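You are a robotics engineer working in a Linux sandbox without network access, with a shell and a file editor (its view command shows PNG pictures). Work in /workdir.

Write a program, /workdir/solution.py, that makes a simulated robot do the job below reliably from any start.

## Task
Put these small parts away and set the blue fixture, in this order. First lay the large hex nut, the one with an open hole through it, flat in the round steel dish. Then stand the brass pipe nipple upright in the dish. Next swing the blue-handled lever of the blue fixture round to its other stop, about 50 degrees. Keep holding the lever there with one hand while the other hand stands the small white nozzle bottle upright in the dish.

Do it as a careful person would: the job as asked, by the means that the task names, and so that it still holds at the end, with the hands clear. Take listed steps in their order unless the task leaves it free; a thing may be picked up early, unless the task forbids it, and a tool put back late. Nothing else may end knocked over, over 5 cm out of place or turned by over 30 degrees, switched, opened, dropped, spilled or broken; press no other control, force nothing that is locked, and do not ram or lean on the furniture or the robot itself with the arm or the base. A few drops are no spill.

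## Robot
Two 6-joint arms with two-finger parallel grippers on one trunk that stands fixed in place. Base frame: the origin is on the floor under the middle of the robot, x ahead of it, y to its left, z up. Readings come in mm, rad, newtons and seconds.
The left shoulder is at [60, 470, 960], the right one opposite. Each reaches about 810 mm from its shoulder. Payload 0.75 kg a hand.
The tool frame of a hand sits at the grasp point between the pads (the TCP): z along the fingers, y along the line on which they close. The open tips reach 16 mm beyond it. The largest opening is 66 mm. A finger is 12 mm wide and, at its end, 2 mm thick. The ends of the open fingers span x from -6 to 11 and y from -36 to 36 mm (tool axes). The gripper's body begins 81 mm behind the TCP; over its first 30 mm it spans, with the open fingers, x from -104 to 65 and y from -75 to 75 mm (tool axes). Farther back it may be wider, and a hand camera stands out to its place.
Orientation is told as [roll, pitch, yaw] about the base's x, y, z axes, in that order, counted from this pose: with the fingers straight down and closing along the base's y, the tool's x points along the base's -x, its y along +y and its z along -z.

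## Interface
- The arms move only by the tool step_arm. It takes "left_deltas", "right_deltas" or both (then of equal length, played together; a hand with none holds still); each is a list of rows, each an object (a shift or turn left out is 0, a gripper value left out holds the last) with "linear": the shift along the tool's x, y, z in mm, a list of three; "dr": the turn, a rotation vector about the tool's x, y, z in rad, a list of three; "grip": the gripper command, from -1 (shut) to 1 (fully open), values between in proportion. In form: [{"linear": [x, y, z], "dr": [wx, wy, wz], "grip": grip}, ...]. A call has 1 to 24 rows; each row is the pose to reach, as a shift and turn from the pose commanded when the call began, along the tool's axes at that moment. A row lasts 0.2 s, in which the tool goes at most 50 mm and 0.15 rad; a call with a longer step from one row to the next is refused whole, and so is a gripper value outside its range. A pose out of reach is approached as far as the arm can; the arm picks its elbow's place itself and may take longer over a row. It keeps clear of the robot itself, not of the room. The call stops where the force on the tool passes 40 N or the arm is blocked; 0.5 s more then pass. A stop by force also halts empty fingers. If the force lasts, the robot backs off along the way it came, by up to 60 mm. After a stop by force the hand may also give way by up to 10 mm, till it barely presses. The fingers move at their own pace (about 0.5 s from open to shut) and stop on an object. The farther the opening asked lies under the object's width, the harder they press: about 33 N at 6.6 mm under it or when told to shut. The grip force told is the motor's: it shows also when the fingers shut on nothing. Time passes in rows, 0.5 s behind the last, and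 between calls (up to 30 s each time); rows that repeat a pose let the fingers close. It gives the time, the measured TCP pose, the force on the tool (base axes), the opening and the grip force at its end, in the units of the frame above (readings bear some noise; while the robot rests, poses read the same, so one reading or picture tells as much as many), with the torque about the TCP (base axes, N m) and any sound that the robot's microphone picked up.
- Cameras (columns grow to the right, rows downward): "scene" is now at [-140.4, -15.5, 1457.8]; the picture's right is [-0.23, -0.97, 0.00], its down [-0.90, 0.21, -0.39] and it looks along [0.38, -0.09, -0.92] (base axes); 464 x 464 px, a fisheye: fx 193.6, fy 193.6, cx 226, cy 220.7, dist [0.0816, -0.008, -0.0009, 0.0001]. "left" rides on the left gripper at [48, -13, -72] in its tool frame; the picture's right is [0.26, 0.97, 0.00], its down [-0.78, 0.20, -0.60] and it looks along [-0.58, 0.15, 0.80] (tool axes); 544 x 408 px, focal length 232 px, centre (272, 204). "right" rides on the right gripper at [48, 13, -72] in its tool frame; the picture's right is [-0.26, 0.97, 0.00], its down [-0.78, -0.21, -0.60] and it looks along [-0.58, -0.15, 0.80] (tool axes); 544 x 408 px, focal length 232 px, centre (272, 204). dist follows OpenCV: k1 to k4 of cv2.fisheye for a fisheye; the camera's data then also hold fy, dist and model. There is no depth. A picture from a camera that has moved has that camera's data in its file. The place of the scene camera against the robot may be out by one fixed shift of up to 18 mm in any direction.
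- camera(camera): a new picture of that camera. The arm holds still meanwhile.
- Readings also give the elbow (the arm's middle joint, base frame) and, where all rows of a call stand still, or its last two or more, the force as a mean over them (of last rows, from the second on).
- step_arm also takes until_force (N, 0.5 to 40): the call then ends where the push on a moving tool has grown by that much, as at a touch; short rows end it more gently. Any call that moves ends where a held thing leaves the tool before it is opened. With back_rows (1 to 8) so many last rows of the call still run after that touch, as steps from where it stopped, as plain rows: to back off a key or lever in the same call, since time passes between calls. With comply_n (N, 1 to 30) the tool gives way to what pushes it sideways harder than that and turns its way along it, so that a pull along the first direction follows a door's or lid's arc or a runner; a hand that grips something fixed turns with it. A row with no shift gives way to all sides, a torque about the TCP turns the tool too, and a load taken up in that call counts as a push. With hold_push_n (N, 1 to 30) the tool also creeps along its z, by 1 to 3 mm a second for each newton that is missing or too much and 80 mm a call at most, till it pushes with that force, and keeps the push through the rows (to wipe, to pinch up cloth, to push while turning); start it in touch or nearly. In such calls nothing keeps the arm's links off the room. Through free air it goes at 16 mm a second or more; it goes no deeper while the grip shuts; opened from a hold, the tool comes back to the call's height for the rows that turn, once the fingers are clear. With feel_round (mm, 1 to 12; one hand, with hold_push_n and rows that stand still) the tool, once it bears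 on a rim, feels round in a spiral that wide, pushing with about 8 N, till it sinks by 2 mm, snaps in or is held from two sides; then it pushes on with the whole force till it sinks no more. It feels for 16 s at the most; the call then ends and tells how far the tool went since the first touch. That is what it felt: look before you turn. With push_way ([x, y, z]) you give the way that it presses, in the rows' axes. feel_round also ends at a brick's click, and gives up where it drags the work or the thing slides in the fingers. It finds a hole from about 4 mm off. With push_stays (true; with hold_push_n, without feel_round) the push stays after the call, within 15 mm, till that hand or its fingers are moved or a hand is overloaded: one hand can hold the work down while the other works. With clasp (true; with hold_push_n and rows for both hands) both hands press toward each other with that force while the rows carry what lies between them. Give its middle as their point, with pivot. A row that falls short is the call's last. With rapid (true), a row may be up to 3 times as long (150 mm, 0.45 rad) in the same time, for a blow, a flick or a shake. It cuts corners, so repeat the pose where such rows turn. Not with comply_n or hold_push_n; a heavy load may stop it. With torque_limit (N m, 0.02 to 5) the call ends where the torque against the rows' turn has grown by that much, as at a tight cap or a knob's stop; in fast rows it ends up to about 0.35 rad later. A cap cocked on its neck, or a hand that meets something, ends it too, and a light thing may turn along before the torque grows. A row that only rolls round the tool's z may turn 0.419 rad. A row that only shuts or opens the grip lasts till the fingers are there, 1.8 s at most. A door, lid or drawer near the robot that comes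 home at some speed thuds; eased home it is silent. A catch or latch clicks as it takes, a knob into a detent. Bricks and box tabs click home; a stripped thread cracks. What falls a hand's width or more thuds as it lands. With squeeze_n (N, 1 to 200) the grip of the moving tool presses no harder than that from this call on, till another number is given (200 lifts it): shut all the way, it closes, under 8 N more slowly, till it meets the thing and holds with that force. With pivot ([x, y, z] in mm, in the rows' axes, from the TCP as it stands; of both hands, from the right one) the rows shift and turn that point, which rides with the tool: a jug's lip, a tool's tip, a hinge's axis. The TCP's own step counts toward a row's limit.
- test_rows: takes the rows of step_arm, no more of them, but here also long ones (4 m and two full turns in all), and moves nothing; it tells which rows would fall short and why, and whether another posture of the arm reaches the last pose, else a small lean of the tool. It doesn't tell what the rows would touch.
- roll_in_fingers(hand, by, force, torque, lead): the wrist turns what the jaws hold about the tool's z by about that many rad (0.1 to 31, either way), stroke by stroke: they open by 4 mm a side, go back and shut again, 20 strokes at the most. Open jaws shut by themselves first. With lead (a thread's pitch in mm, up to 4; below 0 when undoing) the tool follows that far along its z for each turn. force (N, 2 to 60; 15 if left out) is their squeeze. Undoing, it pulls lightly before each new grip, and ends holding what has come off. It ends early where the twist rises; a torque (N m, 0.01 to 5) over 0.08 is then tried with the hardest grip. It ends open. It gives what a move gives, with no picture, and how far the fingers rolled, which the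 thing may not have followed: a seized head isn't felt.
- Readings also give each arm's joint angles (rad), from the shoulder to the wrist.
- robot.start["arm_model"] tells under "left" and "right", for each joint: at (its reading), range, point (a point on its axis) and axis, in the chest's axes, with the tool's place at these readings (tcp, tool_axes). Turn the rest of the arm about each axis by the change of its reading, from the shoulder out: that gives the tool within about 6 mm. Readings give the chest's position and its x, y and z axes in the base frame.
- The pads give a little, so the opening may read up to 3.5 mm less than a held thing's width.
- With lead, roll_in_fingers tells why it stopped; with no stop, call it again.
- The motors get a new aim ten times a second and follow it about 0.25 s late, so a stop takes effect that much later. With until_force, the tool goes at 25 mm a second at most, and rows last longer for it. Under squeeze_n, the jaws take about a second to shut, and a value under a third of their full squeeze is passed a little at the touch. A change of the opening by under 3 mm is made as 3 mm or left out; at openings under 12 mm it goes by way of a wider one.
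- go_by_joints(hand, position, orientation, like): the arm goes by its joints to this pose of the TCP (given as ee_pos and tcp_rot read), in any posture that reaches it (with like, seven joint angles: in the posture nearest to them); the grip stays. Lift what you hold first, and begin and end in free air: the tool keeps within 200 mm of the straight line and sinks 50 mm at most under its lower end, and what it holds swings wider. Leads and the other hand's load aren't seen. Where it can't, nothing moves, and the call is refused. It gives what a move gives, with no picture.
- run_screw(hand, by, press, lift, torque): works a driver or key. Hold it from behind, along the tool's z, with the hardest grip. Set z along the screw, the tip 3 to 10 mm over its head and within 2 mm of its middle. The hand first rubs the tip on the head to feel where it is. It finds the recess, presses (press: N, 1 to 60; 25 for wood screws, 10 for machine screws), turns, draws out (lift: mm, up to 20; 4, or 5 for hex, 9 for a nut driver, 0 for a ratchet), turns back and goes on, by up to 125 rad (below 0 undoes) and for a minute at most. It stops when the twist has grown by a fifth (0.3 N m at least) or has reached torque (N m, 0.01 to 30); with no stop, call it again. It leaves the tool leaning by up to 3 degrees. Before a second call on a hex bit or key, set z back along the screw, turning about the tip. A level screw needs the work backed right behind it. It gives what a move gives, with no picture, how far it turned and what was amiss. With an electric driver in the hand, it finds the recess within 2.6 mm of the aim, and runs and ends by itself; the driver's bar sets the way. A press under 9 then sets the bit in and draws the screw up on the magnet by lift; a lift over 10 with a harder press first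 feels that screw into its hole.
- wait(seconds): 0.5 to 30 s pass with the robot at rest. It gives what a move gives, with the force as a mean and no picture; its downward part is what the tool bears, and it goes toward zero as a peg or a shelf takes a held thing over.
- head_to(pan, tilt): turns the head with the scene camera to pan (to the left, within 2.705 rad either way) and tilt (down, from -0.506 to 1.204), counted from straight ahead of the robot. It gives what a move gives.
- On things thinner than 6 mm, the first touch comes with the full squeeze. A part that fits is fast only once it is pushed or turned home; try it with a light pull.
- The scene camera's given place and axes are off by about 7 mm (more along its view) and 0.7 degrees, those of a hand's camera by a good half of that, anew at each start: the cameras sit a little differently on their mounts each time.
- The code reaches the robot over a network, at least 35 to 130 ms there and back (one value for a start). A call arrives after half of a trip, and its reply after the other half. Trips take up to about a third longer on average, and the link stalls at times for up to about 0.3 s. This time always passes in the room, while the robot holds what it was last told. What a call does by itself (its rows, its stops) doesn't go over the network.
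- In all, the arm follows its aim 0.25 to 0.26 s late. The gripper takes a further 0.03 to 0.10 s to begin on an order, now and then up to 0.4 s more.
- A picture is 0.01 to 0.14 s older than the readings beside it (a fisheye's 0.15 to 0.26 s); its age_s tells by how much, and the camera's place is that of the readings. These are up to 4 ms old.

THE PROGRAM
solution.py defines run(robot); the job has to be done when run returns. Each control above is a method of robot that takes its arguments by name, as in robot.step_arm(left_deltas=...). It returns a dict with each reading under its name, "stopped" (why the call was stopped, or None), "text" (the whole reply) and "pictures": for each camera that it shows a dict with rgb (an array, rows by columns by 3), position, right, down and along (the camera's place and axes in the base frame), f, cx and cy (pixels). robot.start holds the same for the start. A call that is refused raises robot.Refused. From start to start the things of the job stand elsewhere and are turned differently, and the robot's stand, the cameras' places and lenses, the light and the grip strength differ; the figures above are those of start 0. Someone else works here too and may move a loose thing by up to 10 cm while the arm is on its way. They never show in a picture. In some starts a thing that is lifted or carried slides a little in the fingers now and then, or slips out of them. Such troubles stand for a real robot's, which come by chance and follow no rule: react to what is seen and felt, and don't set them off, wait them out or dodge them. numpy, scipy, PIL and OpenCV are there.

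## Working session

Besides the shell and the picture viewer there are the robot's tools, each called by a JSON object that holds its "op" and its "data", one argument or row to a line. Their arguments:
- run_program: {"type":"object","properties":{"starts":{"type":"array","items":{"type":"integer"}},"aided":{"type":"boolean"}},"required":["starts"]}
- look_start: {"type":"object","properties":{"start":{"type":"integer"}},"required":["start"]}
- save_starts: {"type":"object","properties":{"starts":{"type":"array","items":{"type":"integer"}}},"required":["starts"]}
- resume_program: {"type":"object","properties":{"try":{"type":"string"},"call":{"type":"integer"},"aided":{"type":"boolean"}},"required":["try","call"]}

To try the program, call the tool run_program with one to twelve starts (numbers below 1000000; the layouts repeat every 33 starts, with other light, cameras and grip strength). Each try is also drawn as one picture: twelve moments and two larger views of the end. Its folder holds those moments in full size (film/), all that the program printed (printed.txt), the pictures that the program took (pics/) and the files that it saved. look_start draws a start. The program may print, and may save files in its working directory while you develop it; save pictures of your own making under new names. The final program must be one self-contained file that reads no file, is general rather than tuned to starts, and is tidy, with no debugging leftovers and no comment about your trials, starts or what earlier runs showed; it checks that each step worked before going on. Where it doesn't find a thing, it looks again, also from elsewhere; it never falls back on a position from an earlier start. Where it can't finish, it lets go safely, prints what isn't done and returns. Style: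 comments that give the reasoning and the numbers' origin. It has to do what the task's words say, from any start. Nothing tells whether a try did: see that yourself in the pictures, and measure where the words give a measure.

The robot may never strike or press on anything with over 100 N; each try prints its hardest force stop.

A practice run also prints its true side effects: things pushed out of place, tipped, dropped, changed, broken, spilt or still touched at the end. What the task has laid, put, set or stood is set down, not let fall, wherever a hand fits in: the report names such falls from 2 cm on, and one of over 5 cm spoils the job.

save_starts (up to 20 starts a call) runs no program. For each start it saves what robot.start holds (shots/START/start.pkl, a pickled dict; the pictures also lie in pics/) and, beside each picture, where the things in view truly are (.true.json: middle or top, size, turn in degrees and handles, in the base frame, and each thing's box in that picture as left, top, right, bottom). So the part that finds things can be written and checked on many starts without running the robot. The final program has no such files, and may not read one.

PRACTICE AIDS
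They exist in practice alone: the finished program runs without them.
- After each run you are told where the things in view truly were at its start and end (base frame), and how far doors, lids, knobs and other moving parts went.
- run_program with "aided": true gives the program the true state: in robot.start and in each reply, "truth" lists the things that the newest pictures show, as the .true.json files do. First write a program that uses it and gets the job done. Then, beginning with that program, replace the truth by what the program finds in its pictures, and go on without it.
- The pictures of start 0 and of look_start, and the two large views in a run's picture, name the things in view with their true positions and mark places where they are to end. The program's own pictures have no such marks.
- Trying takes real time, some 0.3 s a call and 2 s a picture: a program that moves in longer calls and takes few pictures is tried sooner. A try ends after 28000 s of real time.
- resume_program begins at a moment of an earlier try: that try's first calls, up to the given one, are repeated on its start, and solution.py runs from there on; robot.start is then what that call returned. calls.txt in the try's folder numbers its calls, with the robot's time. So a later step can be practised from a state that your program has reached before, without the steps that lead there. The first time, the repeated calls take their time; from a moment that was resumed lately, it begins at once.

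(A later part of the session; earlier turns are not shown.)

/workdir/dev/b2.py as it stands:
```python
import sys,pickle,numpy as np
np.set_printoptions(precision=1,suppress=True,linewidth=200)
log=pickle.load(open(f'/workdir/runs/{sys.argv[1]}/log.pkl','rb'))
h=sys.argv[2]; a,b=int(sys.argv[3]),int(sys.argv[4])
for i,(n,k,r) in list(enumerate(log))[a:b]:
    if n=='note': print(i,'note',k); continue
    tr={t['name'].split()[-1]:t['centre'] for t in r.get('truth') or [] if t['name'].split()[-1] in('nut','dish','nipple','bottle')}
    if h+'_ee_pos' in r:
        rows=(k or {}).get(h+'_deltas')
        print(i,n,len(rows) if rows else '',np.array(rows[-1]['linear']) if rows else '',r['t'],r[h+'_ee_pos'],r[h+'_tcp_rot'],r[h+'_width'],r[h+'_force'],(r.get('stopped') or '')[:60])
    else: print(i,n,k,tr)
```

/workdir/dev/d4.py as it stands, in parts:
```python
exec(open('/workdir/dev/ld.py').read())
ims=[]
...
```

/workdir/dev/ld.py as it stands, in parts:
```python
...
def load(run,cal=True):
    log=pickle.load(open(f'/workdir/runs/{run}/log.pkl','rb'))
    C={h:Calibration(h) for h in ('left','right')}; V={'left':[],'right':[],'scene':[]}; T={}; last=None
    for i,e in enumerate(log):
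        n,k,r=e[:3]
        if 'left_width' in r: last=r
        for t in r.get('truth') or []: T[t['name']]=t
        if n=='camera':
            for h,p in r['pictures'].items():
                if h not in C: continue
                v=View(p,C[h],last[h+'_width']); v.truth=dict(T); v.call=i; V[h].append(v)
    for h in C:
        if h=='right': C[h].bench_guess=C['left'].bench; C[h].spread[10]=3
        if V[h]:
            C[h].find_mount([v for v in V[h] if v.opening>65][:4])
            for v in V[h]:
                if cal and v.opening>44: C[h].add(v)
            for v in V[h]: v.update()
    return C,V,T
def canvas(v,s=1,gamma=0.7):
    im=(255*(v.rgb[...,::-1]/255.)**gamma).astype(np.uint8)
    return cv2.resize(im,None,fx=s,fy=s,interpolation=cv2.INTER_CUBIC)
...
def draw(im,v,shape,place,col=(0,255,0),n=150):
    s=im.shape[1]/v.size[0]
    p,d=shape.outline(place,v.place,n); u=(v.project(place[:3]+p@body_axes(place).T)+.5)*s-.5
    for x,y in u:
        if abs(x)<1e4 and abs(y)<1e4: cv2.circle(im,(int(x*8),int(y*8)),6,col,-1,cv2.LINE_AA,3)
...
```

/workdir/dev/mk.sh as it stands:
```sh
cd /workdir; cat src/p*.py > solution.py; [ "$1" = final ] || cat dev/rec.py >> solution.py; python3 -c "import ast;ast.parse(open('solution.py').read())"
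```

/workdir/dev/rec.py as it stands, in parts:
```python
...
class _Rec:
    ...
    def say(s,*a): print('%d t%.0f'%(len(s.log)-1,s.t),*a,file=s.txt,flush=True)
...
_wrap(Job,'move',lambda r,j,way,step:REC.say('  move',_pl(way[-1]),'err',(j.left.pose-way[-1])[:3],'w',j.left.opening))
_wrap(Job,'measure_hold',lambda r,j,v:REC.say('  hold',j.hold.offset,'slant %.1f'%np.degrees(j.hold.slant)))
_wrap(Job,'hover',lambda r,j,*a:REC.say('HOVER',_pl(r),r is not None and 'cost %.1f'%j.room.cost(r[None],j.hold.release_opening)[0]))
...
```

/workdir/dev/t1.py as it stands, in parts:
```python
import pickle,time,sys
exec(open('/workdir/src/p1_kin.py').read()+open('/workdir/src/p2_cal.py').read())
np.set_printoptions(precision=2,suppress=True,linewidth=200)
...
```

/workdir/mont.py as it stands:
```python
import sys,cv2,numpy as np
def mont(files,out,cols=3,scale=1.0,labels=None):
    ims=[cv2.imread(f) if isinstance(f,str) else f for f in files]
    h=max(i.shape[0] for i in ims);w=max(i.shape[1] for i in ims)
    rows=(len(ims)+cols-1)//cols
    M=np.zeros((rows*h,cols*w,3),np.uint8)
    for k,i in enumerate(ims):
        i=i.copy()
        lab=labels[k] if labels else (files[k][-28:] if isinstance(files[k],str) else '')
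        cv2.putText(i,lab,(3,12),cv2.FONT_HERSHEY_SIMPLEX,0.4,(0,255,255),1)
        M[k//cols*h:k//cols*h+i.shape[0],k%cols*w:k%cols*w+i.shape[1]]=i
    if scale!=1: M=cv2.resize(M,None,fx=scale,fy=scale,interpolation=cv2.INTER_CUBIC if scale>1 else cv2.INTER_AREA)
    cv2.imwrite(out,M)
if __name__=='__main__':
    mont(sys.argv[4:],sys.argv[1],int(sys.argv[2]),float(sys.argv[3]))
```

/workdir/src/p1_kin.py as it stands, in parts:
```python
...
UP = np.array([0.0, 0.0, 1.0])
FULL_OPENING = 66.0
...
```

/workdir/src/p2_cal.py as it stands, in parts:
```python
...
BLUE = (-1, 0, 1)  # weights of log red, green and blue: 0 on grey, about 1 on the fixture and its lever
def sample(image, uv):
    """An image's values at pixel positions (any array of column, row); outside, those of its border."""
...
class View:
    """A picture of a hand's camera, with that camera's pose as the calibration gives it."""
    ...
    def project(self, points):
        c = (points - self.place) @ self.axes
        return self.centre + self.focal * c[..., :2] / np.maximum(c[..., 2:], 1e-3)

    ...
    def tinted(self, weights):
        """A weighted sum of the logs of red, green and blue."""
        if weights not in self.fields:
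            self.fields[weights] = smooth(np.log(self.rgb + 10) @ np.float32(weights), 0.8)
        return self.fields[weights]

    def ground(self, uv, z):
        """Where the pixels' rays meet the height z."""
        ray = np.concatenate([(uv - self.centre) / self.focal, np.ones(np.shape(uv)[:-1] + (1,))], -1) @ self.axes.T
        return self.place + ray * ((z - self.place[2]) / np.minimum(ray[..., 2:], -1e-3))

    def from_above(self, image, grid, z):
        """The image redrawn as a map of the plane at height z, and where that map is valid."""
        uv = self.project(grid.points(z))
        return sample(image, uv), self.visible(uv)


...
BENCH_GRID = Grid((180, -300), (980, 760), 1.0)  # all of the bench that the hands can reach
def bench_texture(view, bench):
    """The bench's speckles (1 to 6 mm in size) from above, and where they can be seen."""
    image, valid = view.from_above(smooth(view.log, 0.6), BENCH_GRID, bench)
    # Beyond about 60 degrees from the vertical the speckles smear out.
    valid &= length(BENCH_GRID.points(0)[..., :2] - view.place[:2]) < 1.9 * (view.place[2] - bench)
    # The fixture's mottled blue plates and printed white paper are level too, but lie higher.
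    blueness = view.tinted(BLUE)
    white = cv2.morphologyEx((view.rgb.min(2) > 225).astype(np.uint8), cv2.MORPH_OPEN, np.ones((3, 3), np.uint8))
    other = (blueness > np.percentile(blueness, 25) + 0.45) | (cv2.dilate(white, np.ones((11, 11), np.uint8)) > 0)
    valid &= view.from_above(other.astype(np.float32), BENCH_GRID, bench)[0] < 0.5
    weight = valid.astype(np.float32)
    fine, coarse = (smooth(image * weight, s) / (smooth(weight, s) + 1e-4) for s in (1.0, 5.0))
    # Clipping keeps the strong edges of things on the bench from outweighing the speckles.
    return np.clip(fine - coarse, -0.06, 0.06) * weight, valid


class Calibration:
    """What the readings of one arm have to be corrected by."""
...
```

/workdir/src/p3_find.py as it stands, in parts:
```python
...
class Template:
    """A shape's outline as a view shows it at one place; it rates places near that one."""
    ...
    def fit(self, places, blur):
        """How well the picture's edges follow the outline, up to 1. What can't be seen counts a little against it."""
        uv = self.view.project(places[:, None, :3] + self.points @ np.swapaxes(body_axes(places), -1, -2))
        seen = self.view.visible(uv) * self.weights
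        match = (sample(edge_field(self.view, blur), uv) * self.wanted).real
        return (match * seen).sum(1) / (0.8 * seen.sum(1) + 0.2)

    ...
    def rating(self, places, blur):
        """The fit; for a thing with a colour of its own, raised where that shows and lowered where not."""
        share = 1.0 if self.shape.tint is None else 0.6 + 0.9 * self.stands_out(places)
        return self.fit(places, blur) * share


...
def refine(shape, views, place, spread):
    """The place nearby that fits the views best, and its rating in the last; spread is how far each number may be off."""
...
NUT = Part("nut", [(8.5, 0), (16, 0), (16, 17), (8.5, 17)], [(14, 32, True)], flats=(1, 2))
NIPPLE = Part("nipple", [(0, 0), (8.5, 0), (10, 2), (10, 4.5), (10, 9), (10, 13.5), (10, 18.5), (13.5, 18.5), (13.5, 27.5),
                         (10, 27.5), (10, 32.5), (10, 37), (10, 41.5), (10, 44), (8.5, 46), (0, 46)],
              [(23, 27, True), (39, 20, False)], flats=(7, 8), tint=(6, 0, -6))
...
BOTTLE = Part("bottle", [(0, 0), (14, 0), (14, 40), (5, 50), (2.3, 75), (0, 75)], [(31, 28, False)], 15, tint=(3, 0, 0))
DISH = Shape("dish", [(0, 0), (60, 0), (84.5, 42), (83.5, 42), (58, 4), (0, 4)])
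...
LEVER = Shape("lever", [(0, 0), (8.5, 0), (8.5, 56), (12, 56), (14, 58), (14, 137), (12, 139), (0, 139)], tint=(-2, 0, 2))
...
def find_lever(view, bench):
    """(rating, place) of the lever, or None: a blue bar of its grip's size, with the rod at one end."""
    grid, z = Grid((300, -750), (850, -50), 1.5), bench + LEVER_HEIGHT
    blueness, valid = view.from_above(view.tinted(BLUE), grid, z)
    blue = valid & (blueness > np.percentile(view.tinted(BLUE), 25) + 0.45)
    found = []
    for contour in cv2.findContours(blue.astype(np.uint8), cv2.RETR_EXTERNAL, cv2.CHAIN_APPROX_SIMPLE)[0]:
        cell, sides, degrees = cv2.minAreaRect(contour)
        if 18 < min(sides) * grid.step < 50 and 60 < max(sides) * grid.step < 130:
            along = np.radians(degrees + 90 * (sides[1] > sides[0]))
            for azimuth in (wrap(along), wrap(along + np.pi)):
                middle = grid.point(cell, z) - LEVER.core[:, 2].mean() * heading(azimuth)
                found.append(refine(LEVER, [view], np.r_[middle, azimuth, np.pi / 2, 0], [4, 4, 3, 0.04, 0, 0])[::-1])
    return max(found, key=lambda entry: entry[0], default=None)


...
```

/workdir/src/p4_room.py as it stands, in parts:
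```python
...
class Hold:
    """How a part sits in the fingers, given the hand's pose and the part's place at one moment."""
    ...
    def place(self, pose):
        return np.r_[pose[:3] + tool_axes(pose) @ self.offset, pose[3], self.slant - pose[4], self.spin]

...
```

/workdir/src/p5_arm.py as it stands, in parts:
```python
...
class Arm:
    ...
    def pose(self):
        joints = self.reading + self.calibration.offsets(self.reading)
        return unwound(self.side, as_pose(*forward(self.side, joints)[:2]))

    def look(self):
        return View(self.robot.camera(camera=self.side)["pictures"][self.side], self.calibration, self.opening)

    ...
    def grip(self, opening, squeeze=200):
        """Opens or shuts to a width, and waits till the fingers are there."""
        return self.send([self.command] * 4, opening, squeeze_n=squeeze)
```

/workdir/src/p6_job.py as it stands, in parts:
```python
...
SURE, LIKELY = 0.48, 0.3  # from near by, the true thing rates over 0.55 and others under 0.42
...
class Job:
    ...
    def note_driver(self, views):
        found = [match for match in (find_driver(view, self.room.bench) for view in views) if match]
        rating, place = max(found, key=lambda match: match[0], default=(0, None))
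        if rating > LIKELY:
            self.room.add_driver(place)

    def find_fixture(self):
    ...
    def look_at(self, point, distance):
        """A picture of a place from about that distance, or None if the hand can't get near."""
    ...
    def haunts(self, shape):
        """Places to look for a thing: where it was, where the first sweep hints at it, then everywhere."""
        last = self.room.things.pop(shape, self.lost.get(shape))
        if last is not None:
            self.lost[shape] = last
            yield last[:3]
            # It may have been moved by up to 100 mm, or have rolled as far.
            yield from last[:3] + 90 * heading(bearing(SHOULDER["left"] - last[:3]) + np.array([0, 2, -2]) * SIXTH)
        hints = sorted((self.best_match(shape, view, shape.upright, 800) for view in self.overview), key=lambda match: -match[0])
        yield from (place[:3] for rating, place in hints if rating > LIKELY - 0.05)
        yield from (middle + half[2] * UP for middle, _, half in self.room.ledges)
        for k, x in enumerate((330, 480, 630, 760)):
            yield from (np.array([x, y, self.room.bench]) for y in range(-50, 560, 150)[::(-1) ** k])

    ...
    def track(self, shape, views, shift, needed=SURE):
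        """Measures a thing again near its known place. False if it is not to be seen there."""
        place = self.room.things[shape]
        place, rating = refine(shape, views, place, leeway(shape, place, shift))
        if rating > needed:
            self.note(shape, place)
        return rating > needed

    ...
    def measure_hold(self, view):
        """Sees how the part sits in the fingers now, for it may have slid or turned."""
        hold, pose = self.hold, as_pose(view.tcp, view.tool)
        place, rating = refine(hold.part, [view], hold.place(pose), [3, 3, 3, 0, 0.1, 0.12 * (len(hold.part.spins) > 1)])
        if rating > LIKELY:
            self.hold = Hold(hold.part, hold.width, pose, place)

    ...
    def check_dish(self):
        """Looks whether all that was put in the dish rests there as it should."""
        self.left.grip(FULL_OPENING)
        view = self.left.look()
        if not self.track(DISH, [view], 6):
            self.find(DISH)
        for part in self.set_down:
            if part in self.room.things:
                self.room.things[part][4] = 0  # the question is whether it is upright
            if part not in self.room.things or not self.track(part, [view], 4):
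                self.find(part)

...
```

View /workdir/v/a.png

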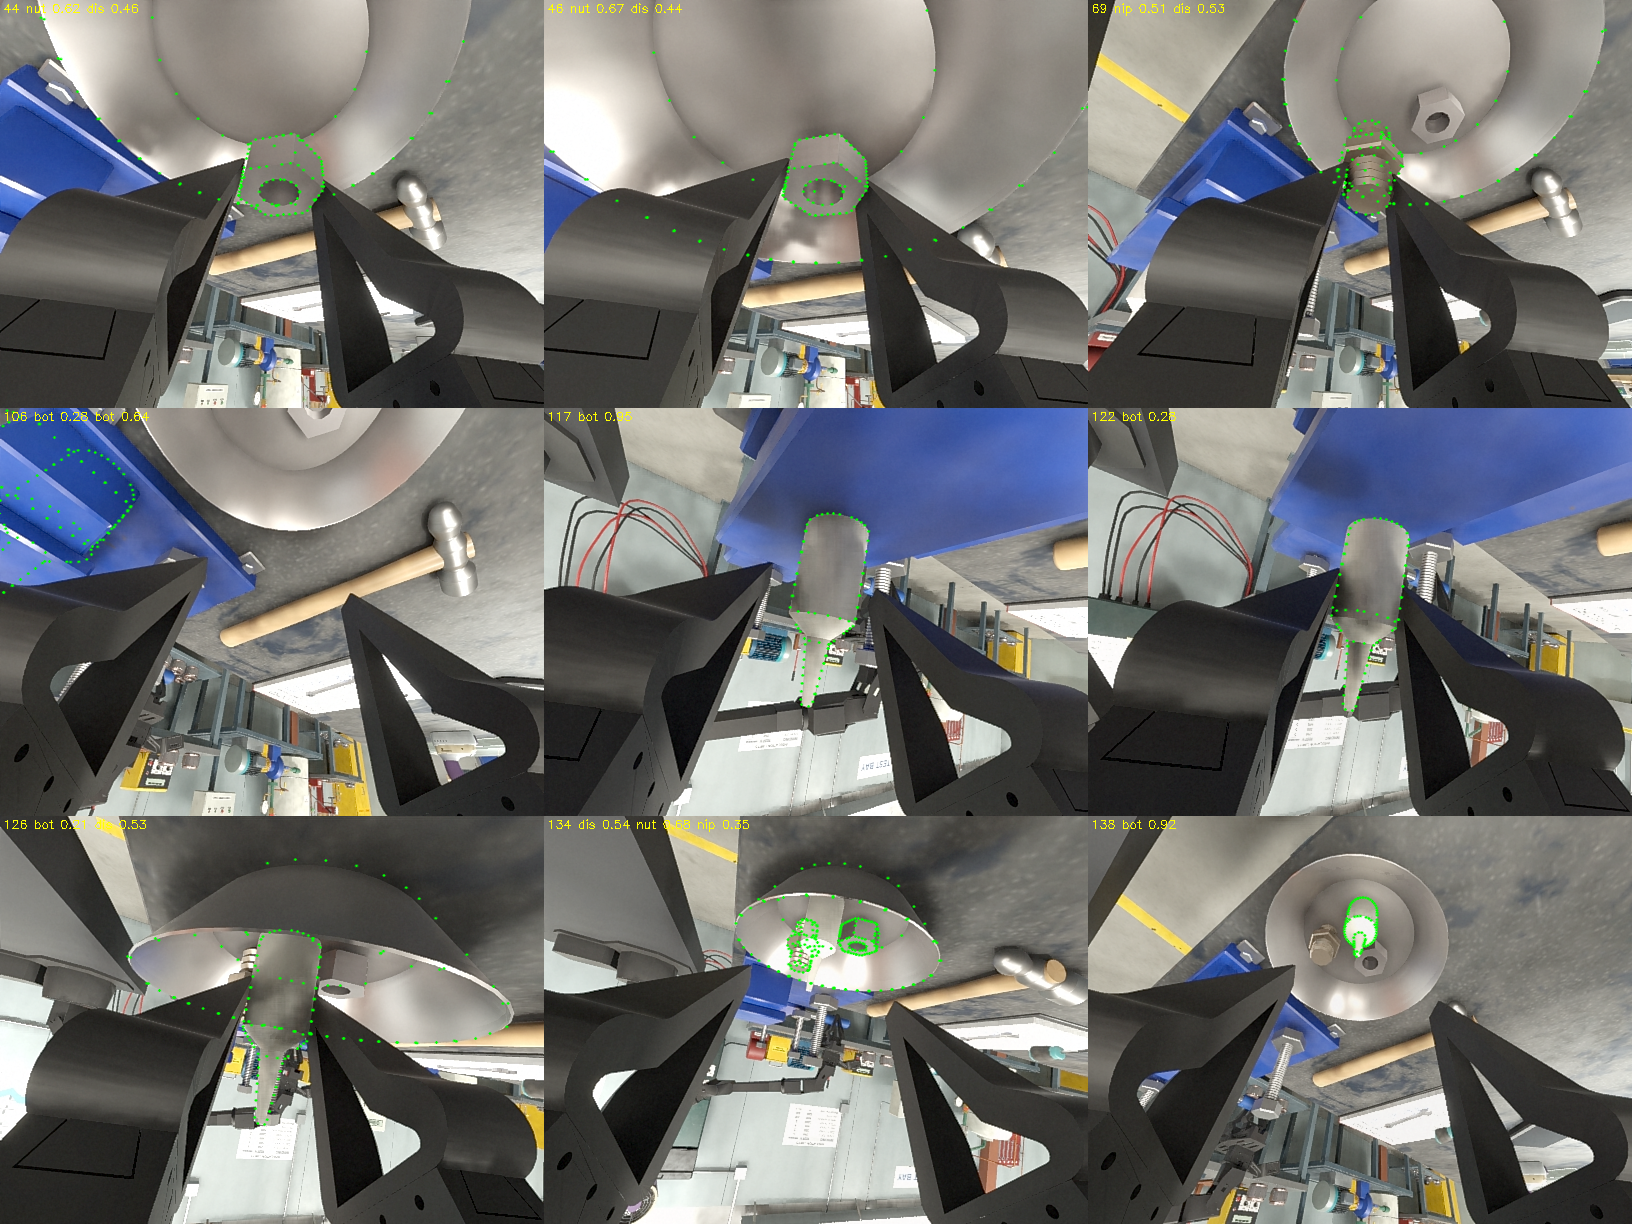

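```bash
cd /workdir; python3 dev/b2.py 010_start0 right 84 97 | cut -c1-170; python3 - <<'E'
s=open('src/p2_cal.py').read()
s=s.replace('''    def ground(self, uv, z):''','''    def blue(self):
        """1 where the picture is as blue as the fixture; its own greyest quarter tells the colour cast."""
        if "blue" not in self.fields:
            self.fields["blue"] = np.float32(self.tinted(BLUE) > np.percentile(self.tinted(BLUE), 25) + 0.45)
        return self.fields["blue"]

    def ground(self, uv, z):''')
s=s.replace('''    blueness = view.tinted(BLUE)
''','')
s=s.replace('''    other = (blueness > np.percentile(blueness, 25) + 0.45) | (cv2.dilate(white, np.ones((11, 11), np.uint8)) > 0)
    valid &= view.from_above(other.astype(np.float32), BENCH_GRID, bench)[0] < 0.5
''','''    valid &= view.from_above(view.blue() + cv2.dilate(white, np.ones((11, 11), np.uint8)), BENCH_GRID, bench)[0] < 0.5
''')
open('src/p2_cal.py','w').write(s)
s=open('src/p3_find.py').read()
s=s.replace('''    blueness, valid = view.from_above(view.tinted(BLUE), grid, z)
    blue = valid & (blueness > np.percentile(view.tinted(BLUE), 25) + 0.45)
''','''    blue, valid = view.from_above(view.blue(), grid, z)
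''').replace("cv2.findContours(blue.astype(np.uint8)","cv2.findContours(np.uint8(valid & (blue > 0.5))")
s=s.replace('''        return self.fit(places, blur) * share
''','''        if isinstance(self.shape, Part):  # none of them is blue
            share *= 1 - sample(self.view.blue(), self.view.project(places[:, None, :3]) + self.core).mean(1)
        return self.fit(places, blur) * share
''')
open('src/p3_find.py','w').write(s)
s=open('src/p6_job.py').read()
s=s.replace('''        hints = sorted(''','''        if shape is BOTTLE:  # it belongs on the fixture
            yield from (middle + (half[2] + 30) * UP for middle, _, half in self.room.ledges[:1])
        hints = sorted(''')
s=s.replace('''        if rating > LIKELY:
            self.hold = Hold(hold.part, hold.width, pose, place)
''','''        # Much of the part is hidden, so only a clearly better fit counts as a change.
        before, now = (Template(hold.part, view, p, 100).fit(p[None], 1)[0] for p in (hold.place(pose), place))
        if now > max(before + 0.08, LIKELY):
            self.hold = Hold(hold.part, hold.width, pose, place)
''').replace("        place, rating = refine(hold.part, [view], hold.place(pose)","        place, _ = refine(hold.part, [view], hold.place(pose)")
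s=s.replace('''        self.left.grip(FULL_OPENING)
        view = self.left.look()
        if not self.track(DISH, [view], 6):
''','''        self.left.grip(FULL_OPENING)
        view = self.look_at(self.room.things[DISH], 130) or self.left.look()
        if not self.track(DISH, [view], 6):
''')
open('src/p6_job.py','w').write(s)
s=open('dev/rec.py').read()
s=s.replace("REC.say('  hold',j.hold.offset,'slant %.1f'%np.degrees(j.hold.slant))","REC.say('  hold',j.hold.offset,'slant %.1f'%np.degrees(j.hold.slant),'tilt %.1f'%np.degrees(j.left.pose[4]))")
open('dev/rec.py','w').write(s)
E
sh dev/mk.sh
```

```text
84 camera {'camera': 'right'} {'nut': [394.0, 113.0, 892.0], 'dish': [374.0, 110.0, 901.0], 'nipple': [350.0, 89.0, 907.0], 'bottle': [340.0, -150.0, 1002.0]}
85 step_arm 10 [-3.4 -2.9 55.1] 142.6 [556.3, -439.4, 896.0] [0.002, -0.141, -0.909] 51.9 [2.7, 1.2, 6.0] 
86 step_arm 4 [0. 0. 0.] 145.0 [555.8, -440.2, 893.5] [0.0, -0.138, -0.916] 24.6 [-3.1, 1.0, 3.7] 
87 step_arm 24 [12.9 46.2 -6.3] 150.4 [579.7, -410.0, 893.4] [-0.002, -0.126, -0.576] 24.4 [-25.4, -6.6, -1.7] 
88 step_arm 24 [ 9.  40.9 -1. ] 155.9 [594.0, -371.5, 893.9] [0.007, -0.119, -0.234] 24.4 [-27.2, -7.5, -1.5] 
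89 step_arm 2 [0.1 3.5 0. ] 156.9 [594.6, -367.5, 893.7] [0.005, -0.119, -0.203] 24.4 [-30.4, -8.4, -1.3] 
90 step_arm 3 [0.3 6.  0. ] 158.1 [595.3, -361.1, 893.7] [0.004, -0.117, -0.15] 24.4 [-29.8, -9.2, -2.5] 
91 step_arm 3 [ 0.3  6.  -0. ] 159.4 [595.7, -356.2, 893.7] [0.009, -0.12, -0.108] 24.4 [-11.8, -5.7, 3.4] 
92 step_arm 3 [0.3 6.  0. ] 160.6 [596.1, -351.4, 893.6] [0.009, -0.121, -0.066] 24.4 [-26.7, -8.0, -1.0] 
93 step_arm 3 [0.2 6.  0. ] 161.8 [596.0, -345.4, 893.6] [0.007, -0.115, -0.016] 24.4 [-31.2, -11.2, -1.0] 
94 step_arm 3 [0.2 6.  0. ] 163.1 [596.4, -345.2, 893.5] [0.009, -0.115, 0.009] 24.9 [-9.3, -6.9, 4.7] 
95 step_arm 1 [ 0.3 -9.6 -7.9] 163.9 [596.3, -345.5, 893.5] [0.007, -0.114, 0.011] 24.9 [-0.4, -1.6, -0.5] 
96 step_arm 2 [ 0.1  3.  -0. ] 164.9 [596.2, -345.4, 893.7] [0.007, -0.114, 0.011] 24.9 [-19.0, -7.1, -6.6] 
```

{"op": "run_program", "data": {
  "starts": [1,2,3,4,5,6],
  "aided": true
}}

```text
start 1: the program ran to its end; ended at 270 s after 178 calls; force stops 0; side effects: none; picture: runs/011_start1/film.png
truly, at the start (base frame, mm): heavy hex nut middle [559.0, 392.0, 888.0], turned -6.0 degrees; steel sorting dish middle [361.0, 27.0, 901.0], turned -114.0 degrees; brass pipe nipple middle [666.0, 267.0, 903.0], turned -126.0 degrees; blue holding fixture swing arm middle [527.0, -458.0, 896.0], turned to 0.0 degrees (shut 0.0, open 50.0); thread lock bottle middle [340.0, -200.0, 1002.0], turned 90.0 degrees; impact driver middle [604.0, 501.0, 1031.0], turned -22.0 degrees; impact driver socket middle [681.0, 470.0, 1105.0], turned to 0.0 degrees (shut 0.0, open 360.0); battery pack middle [613.0, 497.0, 901.0], turned -22.0 degrees; pipe plug middle [654.0, 391.0, 894.0], turned -10.0 degrees
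truly, at the end (base frame, mm): heavy hex nut middle [384.0, 30.0, 892.0], turned -69.0 degrees; steel sorting dish middle [361.0, 27.0, 901.0], turned -114.0 degrees; brass pipe nipple middle [338.0, 9.0, 907.0], turned -177.0 degrees; blue holding fixture swing arm middle [553.0, -397.0, 896.0], turned to 50.0 degrees (shut 0.0, open 50.0); thread lock bottle middle [340.0, -200.0, 1002.0], turned 90.0 degrees; hammer middle [565.0, -20.0, 896.0], turned 94.0 degrees; small combination spanner middle [820.0, -99.0, 899.0], turned 110.0 degrees; build record pad middle [870.0, -100.0, 888.0], turned 98.0 degrees
truly, parts that move: blue holding fixture swing arm turns from 0 (shut) to 50 (open) degrees: 0 at the start, 0 to 50 on the way, 50 at the end; impact driver socket turns from 0 (shut) to 360 (open) degrees: 0 at the start, 0 to 0 on the way, 0 at the end; impact driver trigger slides from 0 (shut) to 6 (open) mm: -0 at the start, -0 to -0 on the way, -0 at the end; impact driver battery catch turns from 0 (shut) to 12 (open) degrees: -0 at the start, -0 to -0 on the way, -0 at the end
SETBACK 60 the nipple is not where it was
SETBACK 117 the bottle is not where it was
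SETBACK 126 the bottle is not where it was
SETBACK 135 the bottle is not where it was
SETBACK 144 the bottle is not where it was
SETBACK 153 the bottle is not where it was
SETBACK 162 the bottle is not where it was
SETBACK 171 the bottle is not where it was
SETBACK 173 the bottle is not where it was
Stopped because the bottle is not where it was. Not done: standing the bottle in the dish, letting go of the lever.
cpu 35 calls 179 t 269.9

start 2: the program ran to its end; ended at 306 s after 202 calls; force stops 0; side effects: none; picture: runs/011_start2/film.png
truly, at the start (base frame, mm): heavy hex nut middle [682.0, 413.0, 888.0], turned -103.0 degrees; steel sorting dish middle [385.0, 279.0, 901.0], turned -77.0 degrees; brass pipe nipple middle [550.0, 393.0, 903.0], turned 88.0 degrees; blue holding fixture swing arm middle [527.0, -358.0, 896.0], turned to 0.0 degrees (shut 0.0, open 50.0); thread lock bottle middle [340.0, -100.0, 1002.0], turned 90.0 degrees; impact driver middle [604.0, 601.0, 1031.0], turned -22.0 degrees; gearbox housing middle [577.0, 1017.0, 1226.0], turned 90.0 degrees; battery pack middle [613.0, 597.0, 901.0], turned -22.0 degrees; impact driver socket middle [681.0, 570.0, 1105.0], turned to 0.0 degrees (shut 0.0, open 360.0); hammer middle [565.0, 80.0, 896.0], turned 94.0 degrees
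truly, at the end (base frame, mm): heavy hex nut middle [414.0, 292.0, 892.0], turned -116.0 degrees; steel sorting dish middle [385.0, 279.0, 901.0], turned -77.0 degrees; brass pipe nipple middle [387.0, 245.0, 907.0], turned 61.0 degrees; blue holding fixture swing arm middle [553.0, -297.0, 896.0], turned to 50.0 degrees (shut 0.0, open 50.0); thread lock bottle middle [340.0, -100.0, 1002.0], turned 90.0 degrees; hammer middle [565.0, 80.0, 896.0], turned 94.0 degrees; small combination spanner middle [820.0, 1.0, 899.0], turned 110.0 degrees; build record pad middle [870.0, 0.0, 888.0], turned 98.0 degrees
truly, parts that move: blue holding fixture swing arm turns from 0 (shut) to 50 (open) degrees: 0 at the start, 0 to 50 on the way, 50 at the end; impact driver socket turns from 0 (shut) to 360 (open) degrees: 0 at the start, 0 to 0 on the way, 0 at the end; impact driver trigger slides from 0 (shut) to 6 (open) mm: -0 at the start, -0 to -0 on the way, -0 at the end; impact driver battery catch turns from 0 (shut) to 12 (open) degrees: -0 at the start, -0 to -0 on the way, -0 at the end
SETBACK 39 the hand did not get to the nut
SETBACK 129 the bottle is not where it was
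SETBACK 140 the bottle is not where it was
SETBACK 151 the bottle is not where it was
SETBACK 162 the bottle is not where it was
SETBACK 173 the bottle is not where it was
SETBACK 184 the bottle is not where it was
SETBACK 195 the bottle is not where it was
SETBACK 197 the bottle is not where it was
Stopped because the bottle is not where it was. Not done: standing the bottle in the dish, letting go of the lever.
cpu 36 calls 203 t 305.7

start 3: the program ran to its end; ended at 254 s after 157 calls; force stops 0; side effects: none; picture: runs/011_start3/film.png
truly, at the start (base frame, mm): heavy hex nut middle [668.0, 322.0, 888.0], turned -28.0 degrees; steel sorting dish middle [361.0, 181.0, 901.0], turned 114.0 degrees; brass pipe nipple middle [667.0, 262.0, 903.0], turned -16.0 degrees; blue holding fixture swing arm middle [527.0, -458.0, 896.0], turned to 0.0 degrees (shut 0.0, open 50.0); thread lock bottle middle [340.0, -200.0, 1002.0], turned 90.0 degrees; impact driver middle [604.0, 501.0, 1031.0], turned -22.0 degrees; battery pack middle [613.0, 497.0, 901.0], turned -22.0 degrees; gearbox housing middle [577.0, 917.0, 1226.0], turned 90.0 degrees; impact driver socket middle [681.0, 470.0, 1105.0], turned to 0.0 degrees (shut 0.0, open 360.0); hammer middle [565.0, -20.0, 896.0], turned 94.0 degrees
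truly, at the end (base frame, mm): heavy hex nut middle [384.0, 190.0, 892.0], turned -34.0 degrees; steel sorting dish middle [361.0, 181.0, 901.0], turned 114.0 degrees; brass pipe nipple middle [358.0, 147.0, 907.0], turned -33.0 degrees; blue holding fixture swing arm middle [553.0, -397.0, 896.0], turned to 50.0 degrees (shut 0.0, open 50.0); thread lock bottle middle [336.0, 191.0, 921.0], turned 57.0 degrees; hammer middle [565.0, -20.0, 896.0], turned 94.0 degrees; small combination spanner middle [820.0, -99.0, 899.0], turned 110.0 degrees; impact driver middle [604.0, 501.0, 1031.0], turned -22.0 degrees; build record pad middle [870.0, -100.0, 888.0], turned 98.0 degrees; battery pack middle [613.0, 497.0, 901.0], turned -22.0 degrees
truly, parts that move: blue holding fixture swing arm turns from 0 (shut) to 50 (open) degrees: 0 at the start, 0 to 50 on the way, 50 at the end; impact driver socket turns from 0 (shut) to 360 (open) degrees: 0 at the start, 0 to 0 on the way, 0 at the end; impact driver trigger slides from 0 (shut) to 6 (open) mm: -0 at the start, -0 to -0 on the way, -0 at the end; impact driver battery catch turns from 0 (shut) to 12 (open) degrees: -0 at the start, -0 to -0 on the way, -0 at the end
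SETBACK 110 the bottle is not where it was
SETBACK 121 the bottle is not where it was
The nut, the nipple and the bottle are in the dish, and the lever is at its other stop.
cpu 34 calls 158 t 253.8

start 4: the program ran to its end; ended at 157 s after 99 calls; force stops 0; side effects: none; picture: runs/011_start4/film.png
truly, at the start (base frame, mm): heavy hex nut middle [539.0, 354.0, 888.0], turned 138.0 degrees; steel sorting dish middle [391.0, 417.0, 901.0], turned -14.0 degrees; brass pipe nipple middle [676.0, 434.0, 903.0], turned 123.0 degrees; blue holding fixture swing arm middle [527.0, -308.0, 896.0], turned to 0.0 degrees (shut 0.0, open 50.0); thread lock bottle middle [340.0, -50.0, 1002.0], turned 90.0 degrees; impact driver middle [604.0, 651.0, 1031.0], turned -22.0 degrees; battery pack middle [613.0, 647.0, 901.0], turned -22.0 degrees
truly, at the end (base frame, mm): heavy hex nut middle [405.0, 436.0, 892.0], turned 107.0 degrees; steel sorting dish middle [391.0, 417.0, 901.0], turned -14.0 degrees; brass pipe nipple middle [387.0, 384.0, 907.0], turned 113.0 degrees; blue holding fixture swing arm middle [527.0, -308.0, 896.0], turned to 0.0 degrees (shut 0.0, open 50.0); thread lock bottle middle [340.0, -50.0, 1002.0], turned 90.0 degrees; hammer middle [565.0, 130.0, 896.0], turned 94.0 degrees; impact driver middle [604.0, 651.0, 1031.0], turned -22.0 degrees; pipe plug middle [654.0, 541.0, 894.0], turned -10.0 degrees; battery pack middle [613.0, 647.0, 901.0], turned -22.0 degrees
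truly, parts that move: blue holding fixture swing arm turns from 0 (shut) to 50 (open) degrees: 0 at the start, 0 to 0 on the way, 0 at the end; impact driver trigger slides from 0 (shut) to 6 (open) mm: -0 at the start, -0 to -0 on the way, -0 at the end; impact driver socket turns from 0 (shut) to 360 (open) degrees: 0 at the start, 0 to 0 on the way, 0 at the end; impact driver battery catch turns from 0 (shut) to 12 (open) degrees: -0 at the start, -0 to -0 on the way, -0 at the end
STOP 38 stopped in row 4 (left hand): the held thing left the tool; the comman
SETBACK 38 the nut slipped out of the fingers
STOP 39 stopped in row 1 (left hand): the held thing left the tool; the comman
SETBACK 99 the lever can't be seen
Stopped because the lever can't be seen. Not done: swinging the lever, standing the bottle in the dish, letting go of the lever.
cpu 26 calls 100 t 157.0

start 5: the program ran to its end; ended at 289 s after 192 calls; force stops 0; side effects: none; picture: runs/011_start5/film.png
truly, at the start (base frame, mm): heavy hex nut middle [521.0, 286.0, 888.0], turned 71.0 degrees; steel sorting dish middle [369.0, 350.0, 901.0], turned -23.0 degrees; blue holding fixture swing arm middle [527.0, -358.0, 896.0], turned to 0.0 degrees (shut 0.0, open 50.0); thread lock bottle middle [340.0, -100.0, 1002.0], turned 90.0 degrees; impact driver middle [604.0, 601.0, 1031.0], turned -22.0 degrees; battery pack middle [613.0, 597.0, 901.0], turned -22.0 degrees; impact driver socket middle [681.0, 570.0, 1105.0], turned to 0.0 degrees (shut 0.0, open 360.0)
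truly, at the end (base frame, mm): steel sorting dish middle [369.0, 350.0, 901.0], turned -23.0 degrees; brass pipe nipple middle [373.0, 318.0, 907.0], turned -159.0 degrees; blue holding fixture swing arm middle [553.0, -297.0, 896.0], turned to 50.0 degrees (shut 0.0, open 50.0); thread lock bottle middle [340.0, -100.0, 1002.0], turned 90.0 degrees; hammer middle [565.0, 80.0, 896.0], turned 94.0 degrees; small combination spanner middle [820.0, 1.0, 899.0], turned 110.0 degrees; build record pad middle [870.0, 0.0, 888.0], turned 98.0 degrees
truly, parts that move: blue holding fixture swing arm turns from 0 (shut) to 50 (open) degrees: 0 at the start, 0 to 50 on the way, 50 at the end; impact driver socket turns from 0 (shut) to 360 (open) degrees: 0 at the start, 0 to 0 on the way, 0 at the end; impact driver trigger slides from 0 (shut) to 6 (open) mm: -0 at the start, -0 to -0 on the way, -0 at the end; impact driver battery catch turns from 0 (shut) to 12 (open) degrees: -0 at the start, -0 to -0 on the way, -0 at the end
SETBACK 34 the nut is not where it was
SETBACK 119 the bottle is not where it was
SETBACK 130 the bottle is not where it was
SETBACK 141 the bottle is not where it was
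SETBACK 152 the bottle is not where it was
SETBACK 163 the bottle is not where it was
SETBACK 174 the bottle is not where it was
SETBACK 185 the bottle is not where it was
SETBACK 187 the bottle is not where it was
Stopped because the bottle is not where it was. Not done: standing the bottle in the dish, letting go of the lever.
cpu 38 calls 193 t 289.2

start 6: the program ran to its end; ended at 153 s after 95 calls; force stops 0; side effects: none; picture: runs/011_start6/film.png
truly, at the start (base frame, mm): steel sorting dish middle [406.0, 365.0, 901.0], turned -162.0 degrees; brass pipe nipple middle [747.0, 334.0, 903.0], turned 100.0 degrees; blue holding fixture swing arm middle [527.0, -358.0, 896.0], turned to 0.0 degrees (shut 0.0, open 50.0); thread lock bottle middle [340.0, -100.0, 1002.0], turned 90.0 degrees; impact driver middle [604.0, 601.0, 1031.0], turned -22.0 degrees; battery pack middle [613.0, 597.0, 901.0], turned -22.0 degrees; impact driver socket middle [681.0, 570.0, 1105.0], turned to 0.0 degrees (shut 0.0, open 360.0)
truly, at the end (base frame, mm): heavy hex nut middle [422.0, 380.0, 892.0], turned 166.0 degrees; steel sorting dish middle [406.0, 365.0, 901.0], turned -162.0 degrees; brass pipe nipple middle [397.0, 334.0, 907.0], turned 128.0 degrees; blue holding fixture swing arm middle [527.0, -358.0, 896.0], turned to 0.0 degrees (shut 0.0, open 50.0); thread lock bottle middle [340.0, -100.0, 1002.0], turned 90.0 degrees; hammer middle [565.0, 80.0, 896.0], turned 94.0 degrees; impact driver middle [604.0, 601.0, 1031.0], turned -22.0 degrees; impact driver trigger middle [634.0, 589.0, 1053.0], slid to -0.0 (shut 0.0, open 6.0); battery pack middle [613.0, 597.0, 901.0], turned -22.0 degrees; impact driver socket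 middle [681.0, 570.0, 1105.0], turned to 0.0 degrees (shut 0.0, open 360.0)
truly, parts that move: blue holding fixture swing arm turns from 0 (shut) to 50 (open) degrees: 0 at the start, 0 to 0 on the way, 0 at the end; impact driver socket turns from 0 (shut) to 360 (open) degrees: 0 at the start, 0 to 0 on the way, 0 at the end; impact driver trigger slides from 0 (shut) to 6 (open) mm: -0 at the start, -0 to -0 on the way, -0 at the end; impact driver battery catch turns from 0 (shut) to 12 (open) degrees: -0 at the start, -0 to -0 on the way, -0 at the end
SETBACK 34 the nut is not where it was
SETBACK 95 the lever can't be seen
Stopped because the lever can't be seen. Not done: swinging the lever, standing the bottle in the dish, letting go of the lever.
cpu 27 calls 96 t 152.6
```

```bash
cd /workdir; g(){ awk -v a=$2 -v b=$3 '$1>=a && $1<=b' runs/$1/trace.txt | cut -c1-${4:-140}; }; g 011_start1 109 117; g 011_start2 122 129; g 011_start2 36 39;  g 011_start4 35 48 200; g 011_start4 96 99; g 011_start6 92 95
cat > dev/g.sh <<'E'
awk -v a=$2 -v b=$3 '$1>=a && $1<=b' /workdir/runs/$1/trace.txt | cut -c1-${4:-140}
E
cat > dev/f1.py <<'E'
# cols run:call ... : pictures with all fits of those calls
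exec(open('/workdir/dev/ld.py').read())
S={s.name:s for s in (NUT,NIPPLE,BOTTLE,DISH,LEVER)}
ims=[];lab=[];run=None
for a in sys.argv[2:]:
    if ':' in a:
        run,a=a.split(':'); run=run.replace('_','_start'); log=pickle.load(open(f'/workdir/runs/{run}/log.pkl','rb')); fits=pickle.load(open(f'/workdir/runs/{run}/fits.pkl','rb'))
    c=int(a)
    while not log[c][2]['pictures']: c-=1
    h,p=list(log[c][2]['pictures'].items())[0]
    v=View(p,Calibration(h),66); im=canvas(v,1); t=run[9:]+':'+str(c)
    for k,(call,name,place,rating,pl,ax) in enumerate(fits):
        if call==c:
            v.place,v.axes=pl,ax; draw(im,v,S[name],place,n=80); t+=' %s %.2f'%(name[:3],rating)
    ims.append(im); lab.append(t)
mont(ims,'v/a.png',int(sys.argv[1]),1.0 if len(ims)<7 else 0.8,lab)
E
python3 dev/f1.py 3 011_1:117 011_2:129 011_5:119 011_4:99 011_6:95 011_2:36
```

```text
110 t184   push [0.7 2.7 0.2] [595.6 -391.9 898.8 | 5 8] [-9.7, -3.9, -1.2]
110 t184 SWUNG 49.6
111 t187   move [308.1 -92.6 1095.6 | -66 40] err [-0.5 -2.2 -2.4] w 65.5
112 t187 look_at [ 341.9 -169.3  996.2] [307.6 -94.8 1093.2 | -67 40]
112 t187   match bottle upright 0.99 [329.1 -201.4 1002.7 | 0 0 0] true [340.0, -200.0, 1002.0] y90.0 t0 
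112 t187 GRASP bottle ('[327.1 -196.6 1004.1 | -68 52]', 28, 'cost 2.7', 'disp 15.4')
113 t190   move [294.1 -117.0 1072.5 | -68 52] err [-0.4  3.  -1. ] w 65.5
114 t191   grip left 48 -> 47.5 0.0
115 t191   track bottle 1.06 [330.6 -205.5 999.4 | 0 0 0] d [ 1.6 -4.  -3.3] true [340.0, -200.0, 1002.0] y90.0 t0 
116 t194   move [315.1 -168.1 1028.8 | -68 52] err [ 3.3  1.3 -6.4] w 47.5
117 t194   track bottle 0.40 [331.2 -206.2 998.9 | 0 0 0] d [ 0.5 -0.8 -0.5] true [340.0, -200.0, 1002.0] y90.0 t0 
117 t194 SETBACK the bottle is not where it was
122 t204 look_at [359.8 -84.  992.9] [330.1 -31.5 1095.0 | -62 27]
122 t204   match bottle upright 1.04 [353.1 -99.0 1002.2 | 0 0 0] true [340.0, -100.0, 1002.0] y90.0 t0 
122 t204 GRASP bottle ('[351.8 -96.8 1004.9 | -60 34]', 28, 'cost 0.0', 'disp 1.4')
123 t207   move [320.8 -43.0 1095.7 | -60 34] err [ 3.  -0.5 -6. ] w 65.8
124 t209   grip left 48 -> 47.8 0.0
125 t209   track bottle 1.10 [352.1 -96.9 1004.9 | 0 0 0] d [-1.   2.1  2.6] true [340.0, -100.0, 1002.0] y90.0 t0 
126 t211   move [338.1 -72.6 1044.6 | -60 34] err [-0.1  0.4 -0.5] w 47.8
127 t211   track bottle 0.98 [351.6 -96.9 1005.2 | 0 0 0] d [-0.4 -0.   0.4] true [340.0, -100.0, 1002.0] y90.0 t0 
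128 t213   move [350.3 -94.7 1007.9 | -60 34] err [ 0.7 -0.9  1.1] w 47.8
129 t213   track bottle 0.36 [351.6 -97.2 1005.2 | 0 0 0] d [-0.1 -0.2 -0. ] true [340.0, -100.0, 1002.0] y90.0 t0 
129 t213 SETBACK the bottle is not where it was
36 t66   track nut 0.83 [689.2 418.5 886.8 | 0 0 -13] d [-0.1 -0.1  0.3] true [682.0, 413.0, 888.0] y-103.0 t0 
39 t68   settle left 6.4 [-3.4 -2.3 -4.9] lead [  0.9 -22.7   4.  -13.7  -8.8  -1.7]
39 t68 SETBACK the hand did not get to the nut
35 t63   move [538.4 357.1 900.8 | 17 0] err [-0.2 -0.4 -1.1] w 57.1
36 t63   track nut 0.71 [535.5 356.2 886.6 | 0 0 48] d [-0.1  0.   0.4] true [539.0, 354.0, 888.0] y138.0 t0 
36 t63   settle left 1.5 [ 0.2 -0.4  1.5] lead [  0.5 -25.3   3.4 -10.5  -4.3   6.7]
37 t64   grip left 0 -> 33.3 23.4
38 t67 STOP stopped in row 4 (left hand): the held thing left the tool; the commanded pose is now the measured one
38 t67 SETBACK the nut slipped out of the fingers
39 t68 STOP stopped in row 1 (left hand): the held thing left the tool; the commanded pose is now the measured one
40 t70   grip left 50 -> 49.8 0.0
42 t75   move [511.2 364.7 1022.7 | -13 11] err [-0.6 -0.1  1.6] w 49.8
43 t75 look_at [536.3 358.9 895.3] [510.5 364.7 1024.3 | -13 12]
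43 t75   match nut upright 0.68 [535.1 358.5 887.7 | 0 0 46] true [539.0, 356.0, 888.0] y137.0 t0 
43 t75 GRASP nut ('[538.0 359.3 902.2 | 16 0]', 32, 'cost 4.2', 'disp 4.6')
44 t79   move [538.0 359.3 1012.2 | 16 0] err [ 0.9  1.2 -0.6] w 49.8
45 t81   grip left 57 -> 56.8 0.0
46 t81   track nut 0.78 [534.9 358.6 887.0 | 0 0 46] d [-0.2  0.  -0.8] true [539.0, 356.0, 888.0] y137.0 t0 
47 t83   move [537.8 359.4 946.5 | 16 0] err [-0.4 -1.4  0.2] w 56.8
48 t83   track nut 0.79 [534.8 358.6 886.9 | 0 0 47] d [-0.1  0.  -0.1] true [539.0, 356.0, 888.0] y137.0 t0 
97 t155   sight_lever lever 0.51 [548.1 -271.7 881.0 | -47 90 0] d [-3.1 -4.8 -2.8] true [527.0, -308.0, 896.0] y t 0.0
99 t157   sight_lever lever 0.02 [553.3 -269.1 881.2 | -48 90 0] d [5.2 2.6 0.2] true [527.0, -308.0, 896.0] y t 0.0
99 t157 SETBACK the lever can't be seen
93 t151   sight_lever lever 0.57 [526.1 -413.5 896.9 | -48 90 0] d [9.5 0.6 2.8] true [527.0, -358.0, 896.0] y t 0.0
95 t153   sight_lever lever 0.39 [528.7 -413.1 895.7 | -47 90 0] d [ 2.6  0.4 -1.2] true [527.0, -358.0, 896.0] y t 0.0
95 t153 SETBACK the lever can't be seen
```

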